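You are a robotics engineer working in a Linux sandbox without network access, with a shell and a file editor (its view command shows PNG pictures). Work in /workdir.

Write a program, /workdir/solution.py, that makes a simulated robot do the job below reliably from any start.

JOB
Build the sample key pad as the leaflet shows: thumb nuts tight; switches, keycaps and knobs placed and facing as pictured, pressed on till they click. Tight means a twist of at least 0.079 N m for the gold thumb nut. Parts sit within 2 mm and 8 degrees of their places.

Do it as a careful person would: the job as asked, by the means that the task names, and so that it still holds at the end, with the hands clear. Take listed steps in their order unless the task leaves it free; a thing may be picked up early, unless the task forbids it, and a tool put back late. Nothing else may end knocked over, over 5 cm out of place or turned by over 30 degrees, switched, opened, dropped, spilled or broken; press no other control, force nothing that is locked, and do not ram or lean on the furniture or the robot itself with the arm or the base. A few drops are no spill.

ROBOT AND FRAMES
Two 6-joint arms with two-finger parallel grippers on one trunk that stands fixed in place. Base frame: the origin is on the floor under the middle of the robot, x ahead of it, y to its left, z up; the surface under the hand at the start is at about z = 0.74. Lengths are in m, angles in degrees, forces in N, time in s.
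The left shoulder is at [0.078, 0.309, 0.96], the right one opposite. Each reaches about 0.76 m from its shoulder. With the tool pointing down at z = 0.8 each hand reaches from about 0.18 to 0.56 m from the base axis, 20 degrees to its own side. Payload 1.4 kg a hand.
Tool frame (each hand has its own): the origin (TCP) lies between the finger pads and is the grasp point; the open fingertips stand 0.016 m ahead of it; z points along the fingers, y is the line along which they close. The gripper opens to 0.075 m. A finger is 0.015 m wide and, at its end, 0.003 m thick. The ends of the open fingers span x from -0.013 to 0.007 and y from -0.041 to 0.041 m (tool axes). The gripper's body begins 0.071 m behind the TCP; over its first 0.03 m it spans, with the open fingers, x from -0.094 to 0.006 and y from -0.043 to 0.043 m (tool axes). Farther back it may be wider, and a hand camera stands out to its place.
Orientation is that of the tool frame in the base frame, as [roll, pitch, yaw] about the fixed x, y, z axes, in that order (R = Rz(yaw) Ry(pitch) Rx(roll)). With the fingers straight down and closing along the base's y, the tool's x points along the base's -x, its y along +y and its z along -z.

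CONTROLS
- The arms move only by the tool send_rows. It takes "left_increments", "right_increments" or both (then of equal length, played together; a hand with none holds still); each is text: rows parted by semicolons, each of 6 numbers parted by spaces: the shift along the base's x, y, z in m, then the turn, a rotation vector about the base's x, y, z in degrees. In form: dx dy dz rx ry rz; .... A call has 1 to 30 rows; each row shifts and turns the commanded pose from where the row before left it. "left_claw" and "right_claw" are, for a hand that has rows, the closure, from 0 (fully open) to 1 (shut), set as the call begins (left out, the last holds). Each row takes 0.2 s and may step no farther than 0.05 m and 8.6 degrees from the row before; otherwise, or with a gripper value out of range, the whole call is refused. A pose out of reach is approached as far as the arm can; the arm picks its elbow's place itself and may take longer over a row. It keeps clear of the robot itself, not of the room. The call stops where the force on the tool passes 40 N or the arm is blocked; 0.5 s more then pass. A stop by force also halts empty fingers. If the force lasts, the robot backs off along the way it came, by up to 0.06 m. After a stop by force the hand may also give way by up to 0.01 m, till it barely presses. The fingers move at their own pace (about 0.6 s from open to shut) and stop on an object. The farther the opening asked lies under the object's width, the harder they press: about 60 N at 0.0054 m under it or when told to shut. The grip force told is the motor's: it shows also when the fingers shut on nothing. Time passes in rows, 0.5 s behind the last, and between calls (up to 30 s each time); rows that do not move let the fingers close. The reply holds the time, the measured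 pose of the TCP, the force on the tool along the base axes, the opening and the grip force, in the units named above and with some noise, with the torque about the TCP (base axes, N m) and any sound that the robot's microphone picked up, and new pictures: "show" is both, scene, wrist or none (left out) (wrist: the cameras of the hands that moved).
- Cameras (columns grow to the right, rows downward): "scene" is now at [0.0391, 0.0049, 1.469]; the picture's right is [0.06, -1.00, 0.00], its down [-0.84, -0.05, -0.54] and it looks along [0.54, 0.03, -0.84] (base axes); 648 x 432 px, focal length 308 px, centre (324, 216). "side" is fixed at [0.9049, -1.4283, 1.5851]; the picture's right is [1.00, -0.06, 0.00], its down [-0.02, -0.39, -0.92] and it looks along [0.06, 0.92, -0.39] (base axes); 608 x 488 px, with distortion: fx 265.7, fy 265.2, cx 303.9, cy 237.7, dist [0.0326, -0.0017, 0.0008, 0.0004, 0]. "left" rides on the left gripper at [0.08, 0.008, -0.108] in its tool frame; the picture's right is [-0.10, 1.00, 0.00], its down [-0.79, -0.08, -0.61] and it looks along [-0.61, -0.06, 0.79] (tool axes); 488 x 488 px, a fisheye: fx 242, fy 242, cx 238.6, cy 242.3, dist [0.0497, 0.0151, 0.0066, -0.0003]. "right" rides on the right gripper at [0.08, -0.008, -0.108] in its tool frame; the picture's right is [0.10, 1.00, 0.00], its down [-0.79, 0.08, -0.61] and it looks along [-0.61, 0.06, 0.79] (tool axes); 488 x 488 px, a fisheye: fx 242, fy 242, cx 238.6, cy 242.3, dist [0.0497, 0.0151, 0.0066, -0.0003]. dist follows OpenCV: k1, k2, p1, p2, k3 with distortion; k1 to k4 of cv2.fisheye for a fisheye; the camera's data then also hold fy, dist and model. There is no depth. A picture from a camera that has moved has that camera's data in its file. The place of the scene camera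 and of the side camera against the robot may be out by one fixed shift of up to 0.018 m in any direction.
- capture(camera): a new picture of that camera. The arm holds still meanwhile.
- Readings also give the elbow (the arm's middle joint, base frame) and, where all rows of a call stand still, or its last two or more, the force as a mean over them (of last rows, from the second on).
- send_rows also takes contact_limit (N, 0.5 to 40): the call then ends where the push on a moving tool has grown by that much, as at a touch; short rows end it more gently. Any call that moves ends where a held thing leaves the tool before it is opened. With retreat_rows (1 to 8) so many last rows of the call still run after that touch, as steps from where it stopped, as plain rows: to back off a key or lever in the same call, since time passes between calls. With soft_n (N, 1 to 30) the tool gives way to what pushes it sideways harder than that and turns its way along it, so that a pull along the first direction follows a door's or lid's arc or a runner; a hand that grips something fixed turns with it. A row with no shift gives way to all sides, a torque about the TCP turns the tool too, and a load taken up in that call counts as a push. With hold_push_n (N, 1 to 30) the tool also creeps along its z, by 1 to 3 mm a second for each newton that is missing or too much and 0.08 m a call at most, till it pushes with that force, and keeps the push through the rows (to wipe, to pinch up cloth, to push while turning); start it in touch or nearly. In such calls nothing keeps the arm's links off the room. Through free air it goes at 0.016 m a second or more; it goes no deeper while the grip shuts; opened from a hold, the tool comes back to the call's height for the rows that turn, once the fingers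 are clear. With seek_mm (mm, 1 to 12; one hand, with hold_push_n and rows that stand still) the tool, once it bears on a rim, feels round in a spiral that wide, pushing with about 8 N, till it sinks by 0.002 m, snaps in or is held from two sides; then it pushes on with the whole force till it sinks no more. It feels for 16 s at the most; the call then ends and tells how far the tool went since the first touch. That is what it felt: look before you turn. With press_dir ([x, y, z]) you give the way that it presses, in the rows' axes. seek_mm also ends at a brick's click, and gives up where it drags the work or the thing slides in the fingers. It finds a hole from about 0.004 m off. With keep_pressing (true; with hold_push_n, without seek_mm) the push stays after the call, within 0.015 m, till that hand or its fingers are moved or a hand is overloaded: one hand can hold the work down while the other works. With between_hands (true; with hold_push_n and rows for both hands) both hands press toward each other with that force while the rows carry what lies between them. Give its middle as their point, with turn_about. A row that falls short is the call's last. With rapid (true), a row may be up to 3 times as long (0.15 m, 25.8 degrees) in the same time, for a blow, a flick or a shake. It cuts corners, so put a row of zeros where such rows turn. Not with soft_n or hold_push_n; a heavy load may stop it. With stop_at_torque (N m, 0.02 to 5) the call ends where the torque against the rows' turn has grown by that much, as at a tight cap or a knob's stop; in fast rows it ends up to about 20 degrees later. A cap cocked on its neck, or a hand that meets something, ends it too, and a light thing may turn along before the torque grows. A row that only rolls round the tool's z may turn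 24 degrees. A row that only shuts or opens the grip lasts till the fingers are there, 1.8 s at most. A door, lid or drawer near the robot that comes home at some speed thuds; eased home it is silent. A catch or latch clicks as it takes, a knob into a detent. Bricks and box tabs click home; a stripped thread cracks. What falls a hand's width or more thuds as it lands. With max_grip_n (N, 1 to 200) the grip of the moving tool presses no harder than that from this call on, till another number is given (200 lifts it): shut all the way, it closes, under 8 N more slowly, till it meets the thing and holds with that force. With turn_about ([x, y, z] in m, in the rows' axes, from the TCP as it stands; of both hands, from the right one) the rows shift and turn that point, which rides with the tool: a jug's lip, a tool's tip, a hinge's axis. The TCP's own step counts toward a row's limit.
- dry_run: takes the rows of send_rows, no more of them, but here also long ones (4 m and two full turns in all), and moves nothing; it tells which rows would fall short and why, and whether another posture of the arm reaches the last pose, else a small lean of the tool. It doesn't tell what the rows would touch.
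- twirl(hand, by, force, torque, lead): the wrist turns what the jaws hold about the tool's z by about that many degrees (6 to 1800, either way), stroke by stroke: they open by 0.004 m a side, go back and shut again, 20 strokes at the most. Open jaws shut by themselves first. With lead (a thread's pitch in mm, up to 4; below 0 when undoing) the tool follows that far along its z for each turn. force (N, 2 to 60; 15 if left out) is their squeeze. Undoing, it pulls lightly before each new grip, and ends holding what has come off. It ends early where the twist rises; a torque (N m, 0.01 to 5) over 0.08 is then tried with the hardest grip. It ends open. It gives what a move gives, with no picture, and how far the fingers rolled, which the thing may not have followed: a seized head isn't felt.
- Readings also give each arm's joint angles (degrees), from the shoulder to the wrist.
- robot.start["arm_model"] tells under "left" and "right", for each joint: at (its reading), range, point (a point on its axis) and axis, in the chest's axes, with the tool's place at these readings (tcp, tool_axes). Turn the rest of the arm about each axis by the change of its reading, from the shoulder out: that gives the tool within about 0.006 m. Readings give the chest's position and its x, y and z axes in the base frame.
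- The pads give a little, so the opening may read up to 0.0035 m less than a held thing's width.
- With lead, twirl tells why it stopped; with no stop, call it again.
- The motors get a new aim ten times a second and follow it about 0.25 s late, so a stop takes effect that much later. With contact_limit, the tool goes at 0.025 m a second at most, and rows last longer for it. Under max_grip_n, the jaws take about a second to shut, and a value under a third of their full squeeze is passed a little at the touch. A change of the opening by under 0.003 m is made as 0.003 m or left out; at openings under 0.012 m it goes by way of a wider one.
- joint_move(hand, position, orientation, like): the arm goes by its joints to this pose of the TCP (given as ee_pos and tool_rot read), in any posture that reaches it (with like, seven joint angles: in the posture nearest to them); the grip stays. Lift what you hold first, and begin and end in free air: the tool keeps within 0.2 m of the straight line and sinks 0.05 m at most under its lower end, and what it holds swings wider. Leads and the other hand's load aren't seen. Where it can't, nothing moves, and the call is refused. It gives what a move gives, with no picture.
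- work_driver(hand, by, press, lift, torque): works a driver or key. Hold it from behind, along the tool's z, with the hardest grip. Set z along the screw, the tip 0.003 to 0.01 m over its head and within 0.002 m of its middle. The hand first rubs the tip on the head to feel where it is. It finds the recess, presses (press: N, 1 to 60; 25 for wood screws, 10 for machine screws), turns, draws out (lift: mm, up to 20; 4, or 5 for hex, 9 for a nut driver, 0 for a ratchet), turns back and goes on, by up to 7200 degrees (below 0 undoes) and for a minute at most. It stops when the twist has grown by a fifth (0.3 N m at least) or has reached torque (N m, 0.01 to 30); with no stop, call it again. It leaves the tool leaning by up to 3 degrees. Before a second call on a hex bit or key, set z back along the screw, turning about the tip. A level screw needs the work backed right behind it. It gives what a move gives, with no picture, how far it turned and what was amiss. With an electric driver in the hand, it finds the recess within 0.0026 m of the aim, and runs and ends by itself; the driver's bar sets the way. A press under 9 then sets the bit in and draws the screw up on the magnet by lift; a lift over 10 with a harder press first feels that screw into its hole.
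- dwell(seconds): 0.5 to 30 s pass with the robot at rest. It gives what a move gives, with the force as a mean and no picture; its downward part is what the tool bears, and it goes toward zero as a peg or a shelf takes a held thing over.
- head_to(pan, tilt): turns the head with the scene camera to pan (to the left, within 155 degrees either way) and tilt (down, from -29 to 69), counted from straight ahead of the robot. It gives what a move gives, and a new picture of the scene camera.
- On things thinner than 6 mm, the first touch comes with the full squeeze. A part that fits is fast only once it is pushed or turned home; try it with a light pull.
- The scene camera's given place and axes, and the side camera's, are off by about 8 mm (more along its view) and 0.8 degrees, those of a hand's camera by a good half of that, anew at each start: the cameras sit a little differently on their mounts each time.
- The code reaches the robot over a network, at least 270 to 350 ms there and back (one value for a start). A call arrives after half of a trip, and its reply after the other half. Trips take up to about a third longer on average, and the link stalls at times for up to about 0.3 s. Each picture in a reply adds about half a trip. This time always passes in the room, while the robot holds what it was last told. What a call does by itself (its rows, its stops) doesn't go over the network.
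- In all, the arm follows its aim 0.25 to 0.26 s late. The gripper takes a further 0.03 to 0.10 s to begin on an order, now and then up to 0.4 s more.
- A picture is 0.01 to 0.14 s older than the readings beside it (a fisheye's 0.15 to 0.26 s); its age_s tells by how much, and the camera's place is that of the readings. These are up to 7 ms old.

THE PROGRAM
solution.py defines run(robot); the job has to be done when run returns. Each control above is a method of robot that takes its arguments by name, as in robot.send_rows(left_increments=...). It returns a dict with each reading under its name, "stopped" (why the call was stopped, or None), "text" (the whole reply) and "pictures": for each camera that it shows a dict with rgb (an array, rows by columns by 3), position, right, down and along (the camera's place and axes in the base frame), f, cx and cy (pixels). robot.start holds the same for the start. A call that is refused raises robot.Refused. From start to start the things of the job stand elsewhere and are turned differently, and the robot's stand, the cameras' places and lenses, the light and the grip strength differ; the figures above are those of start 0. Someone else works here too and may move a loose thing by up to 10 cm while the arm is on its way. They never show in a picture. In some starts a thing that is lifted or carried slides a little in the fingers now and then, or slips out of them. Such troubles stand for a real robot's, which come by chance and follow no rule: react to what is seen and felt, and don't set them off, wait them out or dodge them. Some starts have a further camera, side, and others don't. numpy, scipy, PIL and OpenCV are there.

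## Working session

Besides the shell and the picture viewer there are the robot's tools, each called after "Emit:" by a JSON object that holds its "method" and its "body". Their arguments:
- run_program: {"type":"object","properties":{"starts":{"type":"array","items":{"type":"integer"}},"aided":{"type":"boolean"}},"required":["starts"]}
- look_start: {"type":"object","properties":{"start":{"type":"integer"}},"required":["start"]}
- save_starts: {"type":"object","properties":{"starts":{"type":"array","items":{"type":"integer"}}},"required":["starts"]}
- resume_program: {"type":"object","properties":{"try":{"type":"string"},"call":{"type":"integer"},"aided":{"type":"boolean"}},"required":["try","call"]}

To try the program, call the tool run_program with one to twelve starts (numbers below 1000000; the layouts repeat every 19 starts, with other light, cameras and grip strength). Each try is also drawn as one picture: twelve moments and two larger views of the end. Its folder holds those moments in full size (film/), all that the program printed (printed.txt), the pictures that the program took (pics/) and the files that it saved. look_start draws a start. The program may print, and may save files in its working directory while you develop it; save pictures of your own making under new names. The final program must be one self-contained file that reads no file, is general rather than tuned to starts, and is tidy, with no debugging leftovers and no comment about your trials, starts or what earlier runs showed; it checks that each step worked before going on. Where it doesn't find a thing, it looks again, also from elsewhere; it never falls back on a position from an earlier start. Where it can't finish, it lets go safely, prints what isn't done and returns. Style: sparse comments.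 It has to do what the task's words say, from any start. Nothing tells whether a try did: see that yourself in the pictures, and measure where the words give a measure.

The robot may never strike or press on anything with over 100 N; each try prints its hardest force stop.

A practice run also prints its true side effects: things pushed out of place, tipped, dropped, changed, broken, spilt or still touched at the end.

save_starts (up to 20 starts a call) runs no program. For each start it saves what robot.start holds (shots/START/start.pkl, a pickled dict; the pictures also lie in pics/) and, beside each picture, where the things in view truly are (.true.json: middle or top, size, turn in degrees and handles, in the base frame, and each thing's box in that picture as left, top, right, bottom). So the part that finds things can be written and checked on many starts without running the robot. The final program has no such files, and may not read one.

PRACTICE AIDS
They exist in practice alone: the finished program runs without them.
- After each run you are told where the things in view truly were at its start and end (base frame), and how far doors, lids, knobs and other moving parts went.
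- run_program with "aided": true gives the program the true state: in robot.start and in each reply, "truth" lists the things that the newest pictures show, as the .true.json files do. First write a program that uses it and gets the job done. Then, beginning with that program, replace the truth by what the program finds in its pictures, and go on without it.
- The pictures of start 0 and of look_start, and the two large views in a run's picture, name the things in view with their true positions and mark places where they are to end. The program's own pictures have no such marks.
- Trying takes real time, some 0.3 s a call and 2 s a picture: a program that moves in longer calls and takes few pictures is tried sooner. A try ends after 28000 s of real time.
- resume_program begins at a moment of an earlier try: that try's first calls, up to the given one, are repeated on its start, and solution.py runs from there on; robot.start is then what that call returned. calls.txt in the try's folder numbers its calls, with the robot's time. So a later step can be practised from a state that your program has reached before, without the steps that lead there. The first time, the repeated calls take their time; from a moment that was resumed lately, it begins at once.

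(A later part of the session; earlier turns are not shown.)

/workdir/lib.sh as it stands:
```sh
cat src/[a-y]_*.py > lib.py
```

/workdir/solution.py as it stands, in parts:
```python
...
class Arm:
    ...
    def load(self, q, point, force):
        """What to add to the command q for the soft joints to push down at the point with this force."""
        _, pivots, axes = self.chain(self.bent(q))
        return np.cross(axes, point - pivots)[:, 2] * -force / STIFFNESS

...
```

View /workdir/runs/059_start250/film.png

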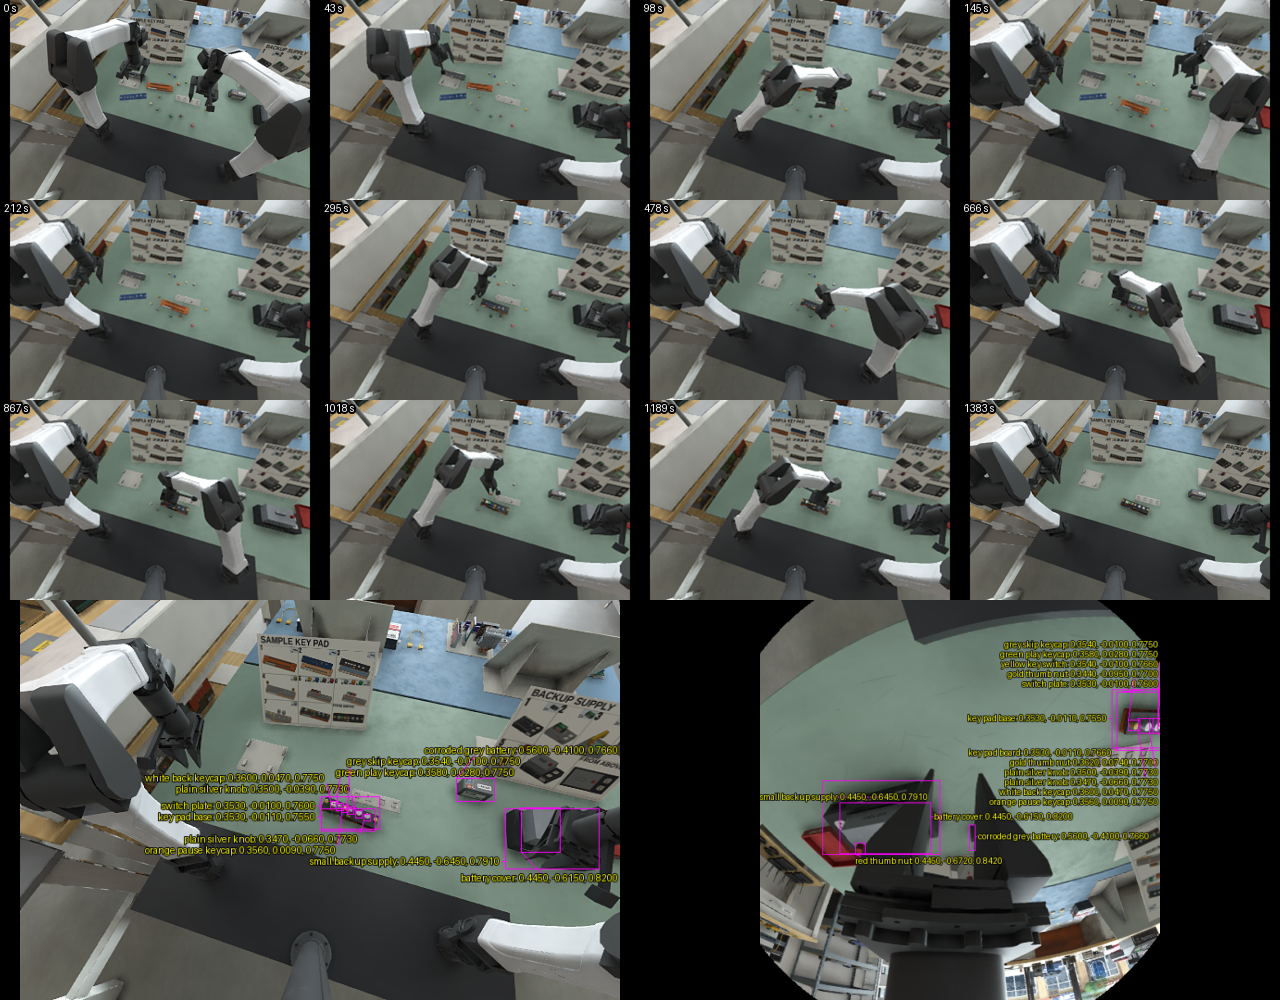

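```bash
cd /workdir; sed -n 425,535p runs/059_start250/calls.txt | awk '{printf "%s:%s:%s  ", $1,$2,substr($4,1,4)}'; echo; ls runs/059_start250/pics | tail -60 | tr '\n' ' '; cat mk.sh; cat exp/trace.py; cat dev.py; cat src/z_run.py; grep -n "listen\|capture" -n src/*.py
```

```text
425:930.2:capt  426:933.5:send  427:933.9:capt  428:935.3:send  429:936.9:send  430:937.3:capt  431:941.3:send  432:941.6:capt  433:944.4:send  434:945.6:send  435:946.8:send  436:948.6:send  437:949.0:capt  438:954.2:send  439:954.6:capt  440:957.5:send  441:957.9:capt  442:959.4:send  443:961.0:send  444:961.4:capt  445:965.4:send  446:965.7:capt  447:969.3:send  448:969.7:capt  449:973.4:send  450:975.4:send  451:975.9:capt  452:978.3:send  453:980.4:send  454:982.4:send  455:984.4:send  456:985.7:send  457:987.5:send  458:991.1:send  459:991.4:capt  460:994.6:send  461:995.0:capt  462:996.4:send  463:998.0:send  464:998.3:capt  465:1002.5:send  466:1002.8:capt  467:1005.3:send  468:1006.7:send  469:1007.9:send  470:1009.7:send  471:1010.0:capt  472:1017.8:send  473:1020.6:send  474:1021.0:capt  475:1024.1:send  476:1024.5:capt  477:1026.0:send  478:1027.6:send  479:1028.0:capt  480:1035.2:send  481:1037.7:send  482:1038.0:capt  483:1041.4:send  484:1041.7:capt  485:1045.4:send  486:1045.7:capt  487:1049.3:send  488:1051.4:send  489:1053.4:send  490:1055.5:send  491:1057.6:send  492:1058.8:send  493:1060.7:send  494:1064.7:send  495:1065.0:capt  496:1068.2:send  497:1068.5:capt  498:1070.0:send  499:1071.7:send  500:1072.0:capt  501:1079.2:send  502:1082.7:send  503:1083.0:capt  504:1085.8:send  505:1087.0:send  506:1088.2:send  507:1090.0:send  508:1090.3:capt  509:1095.7:send  510:1096.0:capt  511:1099.2:send  512:1099.5:capt  513:1100.9:send  514:1102.6:send  515:1102.9:capt  516:1109.3:send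  517:1109.6:capt  518:1113.2:send  519:1113.5:capt  520:1117.2:send  521:1119.3:send  522:1119.6:capt  523:1122.1:send  524:1124.2:send  525:1126.2:send  526:1128.3:send  527:1128.6:capt  528:1131.1:send  529:1132.3:send  530:1134.2:send  531:1135.6:send  532:1136.9:send  533:1139.3:send  534:1141.4:send  535:1143.4:send  
563_left.json 563_left.png 565_left.json 565_left.png 568_left.json 568_left.png 570_left.json 570_left.png 572_left.json 572_left.png 575_left.json 575_left.png 581_left.json 581_left.png 640_left.json 640_left.png 642_left.json 642_left.png 643_left.json 643_left.png 648_right.json 648_right.png 650_right.json 650_right.png 653_right.json 653_right.png 655_right.json 655_right.png 657_right.json 657_right.png 660_right.json 660_right.png 670_left.json 670_left.png 672_left.json 672_left.png 674_left.json 674_left.png 676_left.json 676_left.png 679_left.json 679_left.png 682_left.json 682_left.png 687_left.json 687_left.png 689_left.json 689_left.png 691_left.json 691_left.png 693_left.json 693_left.png 695_left.json 695_left.png 698_left.json 698_left.png 700_left.json 700_left.png 702_left.json 702_left.png #!/bin/sh
# mk.sh UNTIL [run/ck_NN] [extra.py]: dev build that stops before step UNTIL (0..16; 99 = all)
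sh lib.sh
{ cat lib.py dev.py exp/trace.py; echo "UNTIL = $1"; if [ -n "$2" ]; then echo "RESUME = '/workdir/runs/$2.pkl'"; else echo "RESUME = None"; fi; [ -n "$3" ] && cat "$3"; } > solution.py
python3 -m py_compile solution.py


def mmdeg(d):
    return np.r_[d[:3] / MM, np.degrees(d[3:])].round(1)


def trace(cls, name, after=None, before=None):
    old = getattr(cls, name)

    def new(self, *a, **k):
        b = before(self, *a, **k) if before else None
        r = old(self, *a, **k)
        if after:
            after(self, r, b, *a, **k)
        return r
    setattr(cls, name, new)


def desc(arm, P):
    h = yaw_of(P @ pose(R=rz(90))) - 90
    return '%s at %s swing %d tilt %d' % (arm.side, (P[:3, 3] / MM).round(), wrap(h - arm.bearing(P[:3, 3])), np.degrees(np.arccos(np.clip(-P[2, 2], -1, 1))))


def true_of(thing):
    key = {'base': 'pad base', 'board': 'pad board', 'plate': 'switch plate'}.get(thing.kind) or thing.colour
    ts = [t for t in REC.truth or [] if key in t['name'] and (thing.long or thing.kind.replace('cap', 'keycap') in t['name'])]
    return [(t['centre'], t['yaw'], t['tilt']) for t in ts]


trace(Job, 'step', before=lambda s, *a: say('=== STEP', *a))
trace(Job, 'get_bearings', lambda s, r, b, arm: say('bearings', arm.side, np.degrees(arm.cal[:6]), 'missing', [t.name for t in s.long + s.small if t.T is None and t.seat is None],
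                                                    'sightings', len(s.calibration.sightings)))
trace(Job, 'site', lambda s, r, b: say('site', r[0][:2, 3], yaw_of(r[0]), [t.name for t in r[1]]))
trace(Job, 'plan', lambda s, r, b, t, g: say('plan', t.name, 'tilt %d' % tilt_of(t.T), desc(r[0], t.T @ r[1]), 'clash %d' % s.clash_meter(t)(t.T @ r[1]), 'direct' if r[2] is None else 'via ' + desc(r[0], r[2] @ r[1])))
trace(Job, 'confirm', lambda s, r, b, arm, t: say('  confirm', t.name, r, 'pics', REC.n - b[1], 'q %.2f' % VIEWS[-1]['fits'][-1][3], 'moved', mmdeg(offset(b[0], t.T))), lambda s, arm, t: (t.T, REC.n))
trace(Job, 'grip', before=lambda s, arm, t, G: say('  grip miss', ((carry(t.T @ G, TIP) - carry(arm.tool(), TIP)) / MM).round(1), 'q %.2f' % VIEWS[-1]['fits'][-1][3], 'floor %.1f' % ((carry(t.T, t.corners)[:, 2].min() - TABLE) / MM), 'tip %.1f' % ((fingertip(arm.tool(), t.opening) - TABLE) / MM)),
      after=lambda s, r, b, arm, t, G: say('  grip', r, 'w %.1f' % (arm.width / MM), *(['off', mmdeg(offset(np.eye(4), arm.hold @ t.squared(G)))] if r else [])))
trace(Job, 'see_held', lambda s, r, b, v: say('    held q', ['%.2f' % f[3] for f in v.fits[-2:]], mmdeg(offset(b, v.arm.hold))), lambda s, v: v.arm.hold)
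trace(Job, 'see_pad', lambda s, r, b, v, *a: say('    pad', r and ('q %.2f' % r.quality, mmdeg(offset(s.base.T, v.eye @ r.T)))))
trace(Job, 'sight', lambda s, r, b, arm, seat, *h: say('  sight', 'T' if h else '', 'vis %.1f' % s.landing(arm, s.base.T @ seat)[1], 'layer', mmdeg(offset(s.base.T @ seat, r))[[0, 1, 5]], 'part', mmdeg(offset(r, arm.tool() @ arm.hold))))
trace(Job, 'peck', lambda s, r, b, arm, T, shift, rim, *a, **k: say('  peck aim', shift.round(1), 'landed', r[0].round(1), 'over rim %.1f' % (r[1] - rim), 'Fz %.1f' % arm.force[2]))
trace(Arm, 'press', lambda s, r, b, p, f: say('  press', f, 'Fz %.1f' % s.force[2], 'moved', ((s.tool() - b)[:3, 3] / MM).round(1)), lambda s, *a: s.tool())
trace(Arm, 'spin', lambda s, r, b, st, ax, a0, a1, *a, **k: a1 < a0 and say('  spin %d %d' % (a0, a1), 'lag %.1f' % np.degrees(s.command[5] - s.q[5]), 'Tz', s.reply[s.side + '_ft_torque'][2], 'w %.1f' % (s.width / MM), 'at', ((s.tool() - st)[:3, 3] / MM).round(1)))
trace(Job, 'put', lambda s, r, b, arm, T: say('  put', b.name, mmdeg(offset(T, b.T))), lambda s, arm, T: arm.held)
trace(Job, 'search', lambda s, r, b, t, *a: say('  found', t.name, t.place, 'tilt %d' % tilt_of(t.T), true_of(t)), lambda s, t, *a: say('  SEARCH', t.name))
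trace(Job, 'misfit', lambda s, r, b, arm, t, seat: say('  sits', t.name, r is None, 'q %.2f' % VIEWS[-1]['fits'][-1][3], mmdeg(offset(*VIEWS[-1]['fits'][-1][1:3])), true_of(t), true_of(s.base)))
trace(Job, 'push', before=lambda s, *a: say('  PUSH'))
Job.report = lambda s, e: isinstance(e, Stuck) or say('  ERROR', traceback.format_exc())
trace(Job, 'census', lambda s, r, b, *a: say('  census', [(t.name, t.place) for t in s.small if t.T is not b[t]]), lambda s, *a: {t: t.T for t in s.small})
CUR = {}
trace(Job, 'pick', before=lambda s, arm, t, G: CUR.update(G=G))
trace(Job, 'see', lambda s, r, b, v, t, sig: sig[0] < .0035 and say('    try q %.2f' % r.quality, 'arm', ((carry(t.T @ CUR['G'], TIP) - carry(v.arm.tool(), TIP)) / MM).round(1), 'fit', ((v.eye @ r.T - t.T)[:3, 3] / MM).round(1)))
_init = Stuck.__init__
Stuck.__init__ = lambda s, m: (_init(s, m), say('  STUCK', m))[0]
_recover = Job.recover
LAST = [None]


def recover(self):
    if len(self.steps) != LAST[0]:
        LAST[0] = len(self.steps)
        checkpoint(self, '%02d' % (15 - len(self.steps)))
        if 15 - len(self.steps) >= UNTIL:
            raise KeyboardInterrupt
    _recover(self)


Job.recover = recover


def main(robot):
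    job = restore(RESUME) if RESUME else Job(robot)
    try:
        job.build()
        if job.steps:
            print('Stopped:', job.steps[0])
            say('STOPPED', job.steps[0])
        if REC.truth and job.base.T is not None and not any(a.held for a in job.arms):
            job.look(job.arms[1], job.base.place, 0, 10, .2)
            say('FINAL', [(t['name'], t['centre'], t['yaw'], t['tilt']) for t in REC.truth])
        job.finish()
        say('END')
    except KeyboardInterrupt:
        pass


def run(robot):
    dev_run(robot, main)


# ================================================================ DEV ONLY
import pickle, resource, os, time, traceback
np.set_printoptions(precision=2, suppress=True, linewidth=170)


class Rec:
    def __init__(self, robot):
        self.robot, self.start, self.Refused, self.n, self.log, self.truth = robot, robot.start, robot.Refused, 0, [], robot.start.get('truth')
        self.t = 0

    def __getattr__(self, name):
        if name.startswith('__'):

        def call(**kw):
            self.n += 1
            r = getattr(self.robot, name)(**kw)
            self.t = r.get('time_s', self.t)
            if r.get('truth'):
                self.truth = r['truth']
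            self.log.append((self.n, name, kw, {k: v for k, v in r.items() if k != 'pictures'}))
            extra = [l for l in r.get('text', '').split('\n') if l and not l.startswith(('stops so far', 'left_', 'right_', 'time_s', 'chest', 'head pan', 'left joints', 'right joints'))]
            if extra and name != 'capture':
                say('   >>', name, ' | '.join(extra)[:300])
            return r
        return call


REC = None
VIEWS = []


def say(*a):
    with open('dev.txt', 'a') as f:
        print('[%d %.0fs]' % (REC.n, REC.t), *a, file=f)


_snap = Arm.snap


def snap(self):
    v = _snap(self)
    v.n, v.fits = REC.n, []
    VIEWS.append(dict(n=REC.n, side=self.side, q=v.q, width=self.width, grip=self.grip.copy(), cal=self.cal.copy(), fits=v.fits))
    return v


Arm.snap = snap
_locate = View.locate


def locate(self, shape, T, sigma, blockers, *a, **k):
    f = _locate(self, shape, T, sigma, blockers, *a, **k)
    name = next((n for n, s in SHAPES.items() if s is shape), 'pad' if len(shape.solids) > 9 else None)
    if name and hasattr(self, 'fits'):
        self.fits.append((name, T, f.T, f.quality, f.count))
    return f


View.locate = locate


_send = Arm.send
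SENT = []


def send(self, commands, *a, **k):
    text = _send(self, commands, *a, **k)
    r = self.reply
    SENT.append((REC.n, self.side, self.command.copy(), self.q.copy(), np.r_[r[self.side + '_ft_force'], r[self.side + '_ft_torque']]))
    return text


Arm.send = send


class Pk(pickle.Pickler):
    def persistent_id(self, o):
        if o is REC:
            return 'robot'
        for n, s in SHAPES.items():
            if o is s:
                return 'shape:' + n
        if isinstance(o, type) and globals().get(o.__name__) is o:
            return 'class:' + o.__name__


class Un(pickle.Unpickler):
    def persistent_load(self, k):
        return REC if k == 'robot' else SHAPES[k[6:]] if k.startswith('shape:') else globals()[k[6:]]


def checkpoint(job, name):
    with open('ck_%s.pkl' % name, 'wb') as f:
        Pk(f).dump((REC.n, job))
    say('checkpoint', name)


def restore(path):
    REC.n, job = Un(open(path, 'rb')).load()
    job.__dict__.setdefault('home', job.base.T)
    for k, v in dict(flaws=[], buttons={}, snapped=0, misjudged=0).items():
        job.__dict__.setdefault(k, v)
    job.misjudged = 0
    for a in job.arms:
        a.__dict__.setdefault('clicks', 0)
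    for t in job.long + job.small:
        for k, v in Thing(t.kind, t.colour).__dict__.items():
            if k not in t.__dict__ or k == 'spec':
                setattr(t, k, v)
    return job


def dev_run(robot, main):
    global REC
    REC = Rec(robot)
    t0 = time.time()
    try:
        main(REC)
    except BaseException:
        say(traceback.format_exc())
        print(traceback.format_exc()[-600:])
    finally:
        print('calls', REC.n, 'pictures', len(VIEWS), 'sim', REC.t, 'MB', resource.getrusage(resource.RUSAGE_SELF).ru_maxrss // 1024, 'cpu', round(time.process_time()), 'real', round(time.time() - t0))
        start = {k: v for k, v in robot.start.items()}
        pickle.dump((start, REC.log, VIEWS), open('log.pkl', 'wb'))
        pickle.dump(SENT, open('sent.pkl', 'wb'))


def run(robot):
    job = Job(robot)
    job.build()
    job.finish()
    left = job.flaws + [(colour + ' ' if colour else '') + kind for kind, colour, _ in job.steps]
    if left:
        print('Not done:', ', '.join(left))
src/d_arm.py:124:        self.listen(reply)
src/d_arm.py:126:    def listen(self, reply):
src/d_arm.py:271:        reply = self.robot.capture(camera=self.side)
src/d_arm.py:272:        self.listen(reply)
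```

```bash
cd /workdir; sh mk.sh 99 ""; wc -l solution.py
```

```text
2303 solution.py
```

Emit:
{"method": "run_program", "body": {"starts": [250], "aided": true}}

```text
start 250: the program ran to its end; ended at 1284 s after 599 calls; force stops 0; side effects: none; picture: runs/060_start250/film.png
truly, at the start (base frame, m): key pad base middle [0.475, 0.131, 0.755], turned -82.0 degrees; key pad board middle [0.347, 0.288, 0.75], turned -68.0 degrees; switch plate middle [0.516, 0.35, 0.758], turned -92.0 degrees; gold thumb nut middle [0.397, 0.109, 0.747], turned -91.0 degrees; plain silver knob middle [0.571, -0.11, 0.748], turned 73.0 degrees; gold thumb nut middle [0.572, -0.049, 0.747], turned 154.0 degrees; red key switch middle [0.26, -0.146, 0.748], turned -67.0 degrees; brown key switch middle [0.301, -0.062, 0.748], turned -121.0 degrees; blue key switch middle [0.603, 0.044, 0.748], turned -10.0 degrees; yellow key switch middle [0.395, -0.219, 0.748], turned -109.0 degrees; white back keycap middle [0.332, 0.152, 0.745], turned 46.0 degrees; green play keycap middle [0.285, 0.0, 0.745], turned -143.0 degrees; orange pause keycap middle [0.543, 0.004, 0.745], turned 100.0 degrees; grey skip keycap middle [0.305, 0.097, 0.745], turned -178.0 degrees; corroded grey battery middle [0.56, -0.41, 0.766], turned -90.0 degrees; leaflet middle [0.784, 0.234, 0.873], turned -78.0 degrees
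truly, at the end (base frame, m): key pad base middle [0.348, -0.017, 0.755], turned -96.0 degrees; key pad board middle [0.348, -0.017, 0.766], turned -96.0 degrees; switch plate middle [0.349, -0.016, 0.76], turned -96.0 degrees; gold thumb nut middle [0.357, 0.068, 0.77], turned -46.0 degrees; plain silver knob middle [0.345, -0.044, 0.773], turned -110.0 degrees; gold thumb nut middle [0.34, -0.101, 0.77], turned 128.0 degrees; plain silver knob middle [0.342, -0.072, 0.773], turned 100.0 degrees; yellow key switch middle [0.349, -0.015, 0.766], turned -96.0 degrees; white back keycap middle [0.355, 0.042, 0.775], turned -96.0 degrees; green play keycap middle [0.353, 0.023, 0.775], turned -97.0 degrees; orange pause keycap middle [0.351, 0.004, 0.775], turned -96.0 degrees; grey skip keycap middle [0.349, -0.015, 0.775], turned -96.0 degrees; battery cover middle [0.445, -0.615, 0.82], turned -90.0 degrees; red thumb nut middle [0.445, -0.672, 0.842], turned -90.0 degrees; small backup supply middle [0.445, -0.645, 0.791], turned -90.0 degrees; corroded grey battery middle [0.56, -0.41, 0.766], turned -90.0 degrees
calls 599 pictures 201 sim 1283.7 MB 175 cpu 72 real 1735
```

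```bash
cd /workdir; cp final_059.py solution.py; python3 - <<'E'
import cv2, numpy as np
ims=[]
for n in (570,572,575,581,640,643):
    im=cv2.imread(f'runs/059_start250/pics/{n}_left.png')
    c=im[150:330,150:330]
    c=cv2.resize(c,None,fx=2.3,fy=2.3,interpolation=cv2.INTER_CUBIC)
    cv2.putText(c,str(n),(5,20),0,.7,(0,0,255),2)
    ims.append(c)
cv2.imwrite('v/a.png',np.vstack([np.hstack(ims[:3]),np.hstack(ims[3:])]))
E
grep -n "heard" runs/060_start250/dev.txt | cut -c1-200; cat runs/059_start250/pics/575_left.json
```

```text
170:[307 676s]    >> send_rows heard: snap
202:[343 751s]    >> send_rows heard: snap
242:[389 840s]    >> send_rows heard: snap
268:[410 885s]    >> send_rows heard: snap
288:[429 929s]    >> send_rows heard: snap
318:[461 988s]    >> send_rows heard: snap
347:[494 1057s]    >> send_rows heard: snap
385:[529 1126s]    >> send_rows heard: snap
409:[555 1187s]    >> send_rows heard: snap
443:[590 1260s]    >> send_rows heard: snap
{"position": [0.3642, 0.0592, 0.8899], "right": [0.9688, -0.2427, 0.0504], "down": [-0.213, -0.7111, 0.67], "along": [-0.1268, -0.6599, -0.7407], "f": 242.0, "cx": 238.6, "cy": 242.3, "fy": 242.0, "dist": [0.0497, 0.0151, 0.0066, -0.0003], "model": "fisheye", "age_s": 0.186}
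```

View /workdir/v/a.png

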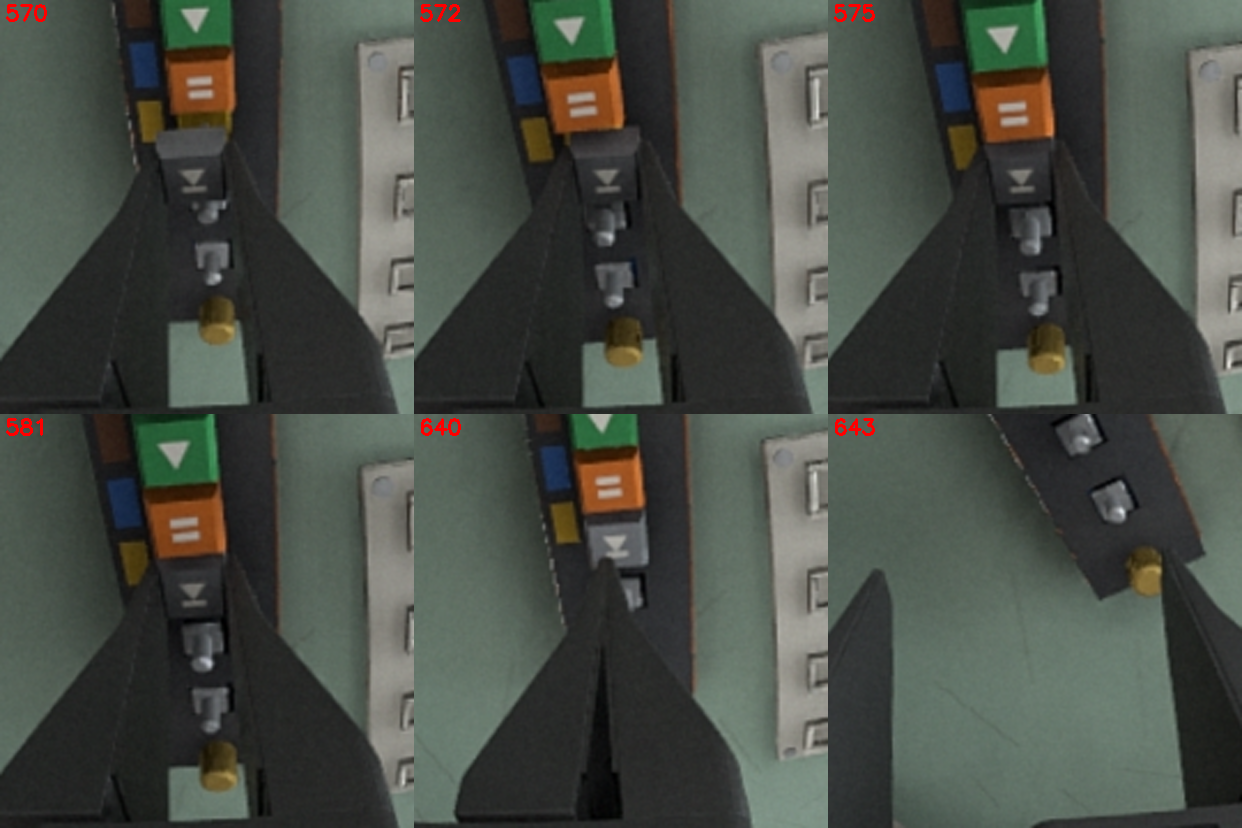

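```bash
cd /workdir; cat runs/059_start250/pics/581_left.json; echo; cat runs/059_start250/pics/640_left.json; echo; python3 - <<'E'
import json, numpy as np
a=json.load(open('runs/059_start250/pics/581_left.json')); b=json.load(open('runs/059_start250/pics/640_left.json'))
def tcp(j):
    C=np.array([j['right'],j['down'],j['along']]).T
    M=np.array([[-0.10,1.00,0.00],[-0.79,-0.08,-0.61],[-0.61,-0.06,0.79]]).T
    U,_,V=np.linalg.svd(C@M.T); R=U@V
    return np.array(j['position'])-R@[.08,.008,-.108]
d=tcp(a)-tcp(b); print(d)
open('exp/pull.py','w').write('''
import numpy as np
D = np.array(%r)
def show(tag, r):
    t = [(x['name'], x['centre'], x['tilt']) for x in r.get('truth') or [] if 'keycap' in x['name'] or 'pad base' in x['name']]
    print(tag, r.get('left_ee_pos'), r.get('left_ft_force'), r.get('left_width'), [l for l in r.get('text', '').splitlines() if 'heard' in l], t)
def rows(d, n):
    return ';'.join(['%%.4f %%.4f %%.4f 0 0 0' %% tuple(np.array(d) / n)] * n + ['0 0 0 0 0 0'] * 2)
def run(robot):
    show('start', robot.start)
    r = robot.send_rows(left_increments='0 0 0 0 0 0;0 0 0 0 0 0;0 0 0 0 0 0', left_claw=.6); show('open', r)
    goal = np.array(r['left_ee_pos']) + D + [0, 0, .001]
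    for k in range(3):
        r = robot.send_rows(left_increments=rows((goal - r['left_ee_pos']) * (1 if k == 0 else .8), 6), show='wrist' if k == 2 else 'none'); show('down', r)
    print('goal', goal)
    r = robot.send_rows(left_increments='0 0 0 0 0 0', left_claw=1, max_grip_n=200); show('shut', r)
    for k in range(5):
        r = robot.send_rows(left_increments=rows([0, 0, .008], 4), show='wrist'); show('pull', r)
''' % d.round(4).tolist())
E
cp exp/pull.py solution.py; python3 -m py_compile solution.py
```

```text
{"position": [0.3643, 0.0589, 0.8904], "right": [0.9686, -0.2433, 0.0494], "down": [-0.2138, -0.7164, 0.6641], "along": [-0.1263, -0.6538, -0.746], "f": 242.0, "cx": 238.6, "cy": 242.3, "fy": 242.0, "dist": [0.0497, 0.0151, 0.0066, -0.0003], "model": "fisheye", "age_s": 0.163}
{"position": [0.3644, 0.0604, 0.9176], "right": [0.9686, -0.2438, 0.048], "down": [-0.2139, -0.7199, 0.6603], "along": [-0.1264, -0.6498, -0.7495], "f": 242.0, "cx": 238.6, "cy": 242.3, "fy": 242.0, "dist": [0.0497, 0.0151, 0.0066, -0.0003], "model": "fisheye", "age_s": 0.177}
[-7.80960878e-05 -2.04927688e-03 -2.67412563e-02]
```

Emit:
{"method": "resume_program", "body": {"try": "059_start250", "call": 585, "aided": true}}

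```text
start 250: the program ran to its end; ended at 1259 s after 10 calls; force stops 0; side effects: wkey skip is still touched; picture: runs/061_start250/film.png
truly, at the start (base frame, m): key pad base middle [0.475, 0.131, 0.755], turned -82.0 degrees; key pad board middle [0.347, 0.288, 0.75], turned -68.0 degrees; switch plate middle [0.516, 0.35, 0.758], turned -92.0 degrees; gold thumb nut middle [0.397, 0.109, 0.747], turned -91.0 degrees; plain silver knob middle [0.571, -0.11, 0.748], turned 73.0 degrees; gold thumb nut middle [0.572, -0.049, 0.747], turned 154.0 degrees; red key switch middle [0.26, -0.146, 0.748], turned -67.0 degrees; brown key switch middle [0.301, -0.062, 0.748], turned -121.0 degrees; blue key switch middle [0.603, 0.044, 0.748], turned -10.0 degrees; yellow key switch middle [0.395, -0.219, 0.748], turned -109.0 degrees; white back keycap middle [0.332, 0.152, 0.745], turned 46.0 degrees; green play keycap middle [0.285, 0.0, 0.745], turned -143.0 degrees; orange pause keycap middle [0.543, 0.004, 0.745], turned 100.0 degrees; grey skip keycap middle [0.305, 0.097, 0.745], turned -178.0 degrees; corroded grey battery middle [0.56, -0.41, 0.766], turned -90.0 degrees; leaflet middle [0.784, 0.234, 0.873], turned -78.0 degrees
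truly, at the end (base frame, m): key pad base middle [0.342, -0.004, 0.759], turned -96.0 degrees; key pad board middle [0.342, -0.004, 0.77], turned -96.0 degrees; switch plate middle [0.343, -0.003, 0.764], turned -96.0 degrees; gold thumb nut middle [0.352, 0.08, 0.776], turned -42.0 degrees; plain silver knob middle [0.571, -0.11, 0.748], turned 73.0 degrees; gold thumb nut middle [0.333, -0.088, 0.772], turned 139.0 degrees; plain silver knob middle [0.618, 0.091, 0.748], turned -164.0 degrees; yellow key switch middle [0.343, -0.003, 0.77], turned -96.0 degrees; white back keycap middle [0.35, 0.054, 0.78], turned -96.0 degrees; green play keycap middle [0.348, 0.035, 0.78], turned -97.0 degrees; orange pause keycap middle [0.345, 0.016, 0.779], turned -96.0 degrees; grey skip keycap middle [0.343, -0.003, 0.779], turned -97.0 degrees; battery cover middle [0.445, -0.615, 0.82], turned -90.0 degrees; red thumb nut middle [0.445, -0.672, 0.842], turned -90.0 degrees; small backup supply middle [0.445, -0.645, 0.791], turned -90.0 degrees; corroded grey battery middle [0.56, -0.41, 0.766], turned -90.0 degrees
9, 0.775], 0), ('grey skip keycap', [0.354, -0.01, 0.775], 0)]
down [0.3482, -0.0275, 0.7909] [-0.2, -0.6, 0.6] 0.0299 [] [('key pad base', [0.353, -0.011, 0.755], 0), ('white back keycap', [0.36, 0.047, 0.775], 0), ('green play keycap', [0.358, 0.028, 0.775], 0), ('orange pause keycap', [0.356, 0.009, 0.775], 0), ('grey skip keycap', [0.354, -0.01, 0.775], 0)]
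down [0.3484, -0.0279, 0.7906] [-0.1, -0.4, 1.0] 0.0299 [] [('key pad base', [0.353, -0.011, 0.755], 0), ('white back keycap', [0.36, 0.047, 0.775], 0), ('green play keycap', [0.358, 0.028, 0.775], 0), ('orange pause keycap', [0.356, 0.009, 0.775], 0), ('grey skip keycap', [0.354, -0.01, 0.775], 0)]
goal [ 0.3478 -0.0272  0.7893]
shut [0.3485, -0.0283, 0.7901] [1.0, -0.7, 2.5] 0.0172 [] [('key pad base', [0.353, -0.011, 0.755], 0), ('white back keycap', [0.36, 0.047, 0.775], 0), ('green play keycap', [0.358, 0.028, 0.775], 0), ('orange pause keycap', [0.356, 0.009, 0.775], 0), ('grey skip keycap', [0.353, -0.01, 0.775], 0)]
pull [0.3483, -0.0282, 0.7905] [0.3, -0.3, -0.3] 0.0172 [] [('key pad base', [0.353, -0.011, 0.755], 0), ('white back keycap', [0.36, 0.047, 0.775], 0), ('green play keycap', [0.358, 0.028, 0.775], 0), ('orange pause keycap', [0.356, 0.009, 0.775], 0), ('grey skip keycap', [0.353, -0.01, 0.775], 0)]
pull [0.3481, -0.0271, 0.7911] [1.4, -1.3, -4.2] 0.0172 [] [('key pad base', [0.353, -0.011, 0.755], 0), ('white back keycap', [0.36, 0.047, 0.775], 0), ('green play keycap', [0.358, 0.028, 0.775], 0), ('orange pause keycap', [0.356, 0.009, 0.775], 0), ('grey skip keycap', [0.353, -0.01, 0.775], 0)]
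pull [0.3449, -0.0256, 0.7915] [0.1, 0.1, -6.9] 0.0172 [] [('key pad base', [0.349, -0.009, 0.755], 0), ('white back keycap', [0.356, 0.049, 0.775], 0), ('green play keycap', [0.354, 0.03, 0.775], 0), ('orange pause keycap', [0.352, 0.011, 0.775], 0), ('grey skip keycap', [0.35, -0.008, 0.775], 1)]
pull [0.3406, -0.0222, 0.7925] [-0.8, 0.4, -7.6] 0.0172 [] [('key pad base', [0.344, -0.006, 0.756], 2), ('white back keycap', [0.352, 0.052, 0.776], 2), ('green play keycap', [0.349, 0.033, 0.776], 2), ('orange pause keycap', [0.347, 0.014, 0.776], 2), ('grey skip keycap', [0.345, -0.005, 0.776], 2)]
pull [0.3389, -0.0207, 0.7955] [0.2, 0.5, -8.0] 0.0169 [] [('key pad base', [0.342, -0.004, 0.759], 3), ('white back keycap', [0.35, 0.054, 0.78], 3), ('green play keycap', [0.348, 0.035, 0.78], 3), ('orange pause keycap', [0.345, 0.016, 0.779], 3), ('grey skip keycap', [0.343, -0.003, 0.779], 3)]
```

```bash
cd /workdir; cp final_059.py solution.py; python3 - <<'E'
import pickle, glob, collections
c=collections.Counter(); ex={}
for f in sorted(glob.glob('runs/0[4-6]*/log.pkl')):
    try: st,log,views=pickle.load(open(f,'rb'))
    except Exception as e: continue
    for n,name,kw,r in log:
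        for l in r.get('text','').splitlines():
            if 'heard' in l or 'snap' in l:
                c[name,l[:80]]+=1; ex[name,l[:80]]=(f,n)
        if name=='capture': cap=r
for k,v in c.most_common(): print(v,k,ex[k])
print({k:(v if k!='truth' else '...') for k,v in cap.items()})
E
```

```text
541 ('send_rows', 'heard: snap') ('runs/060_start250/log.pkl', 590)
6 ('send_rows', 'heard: pop') ('runs/054_start154/log.pkl', 396)
1 ('send_rows', 'heard: snap, snap') ('runs/049_start112/log.pkl', 549)
{'stopped': None, 'text': 'taken', 'taken': '', 'truth': '...'}
```

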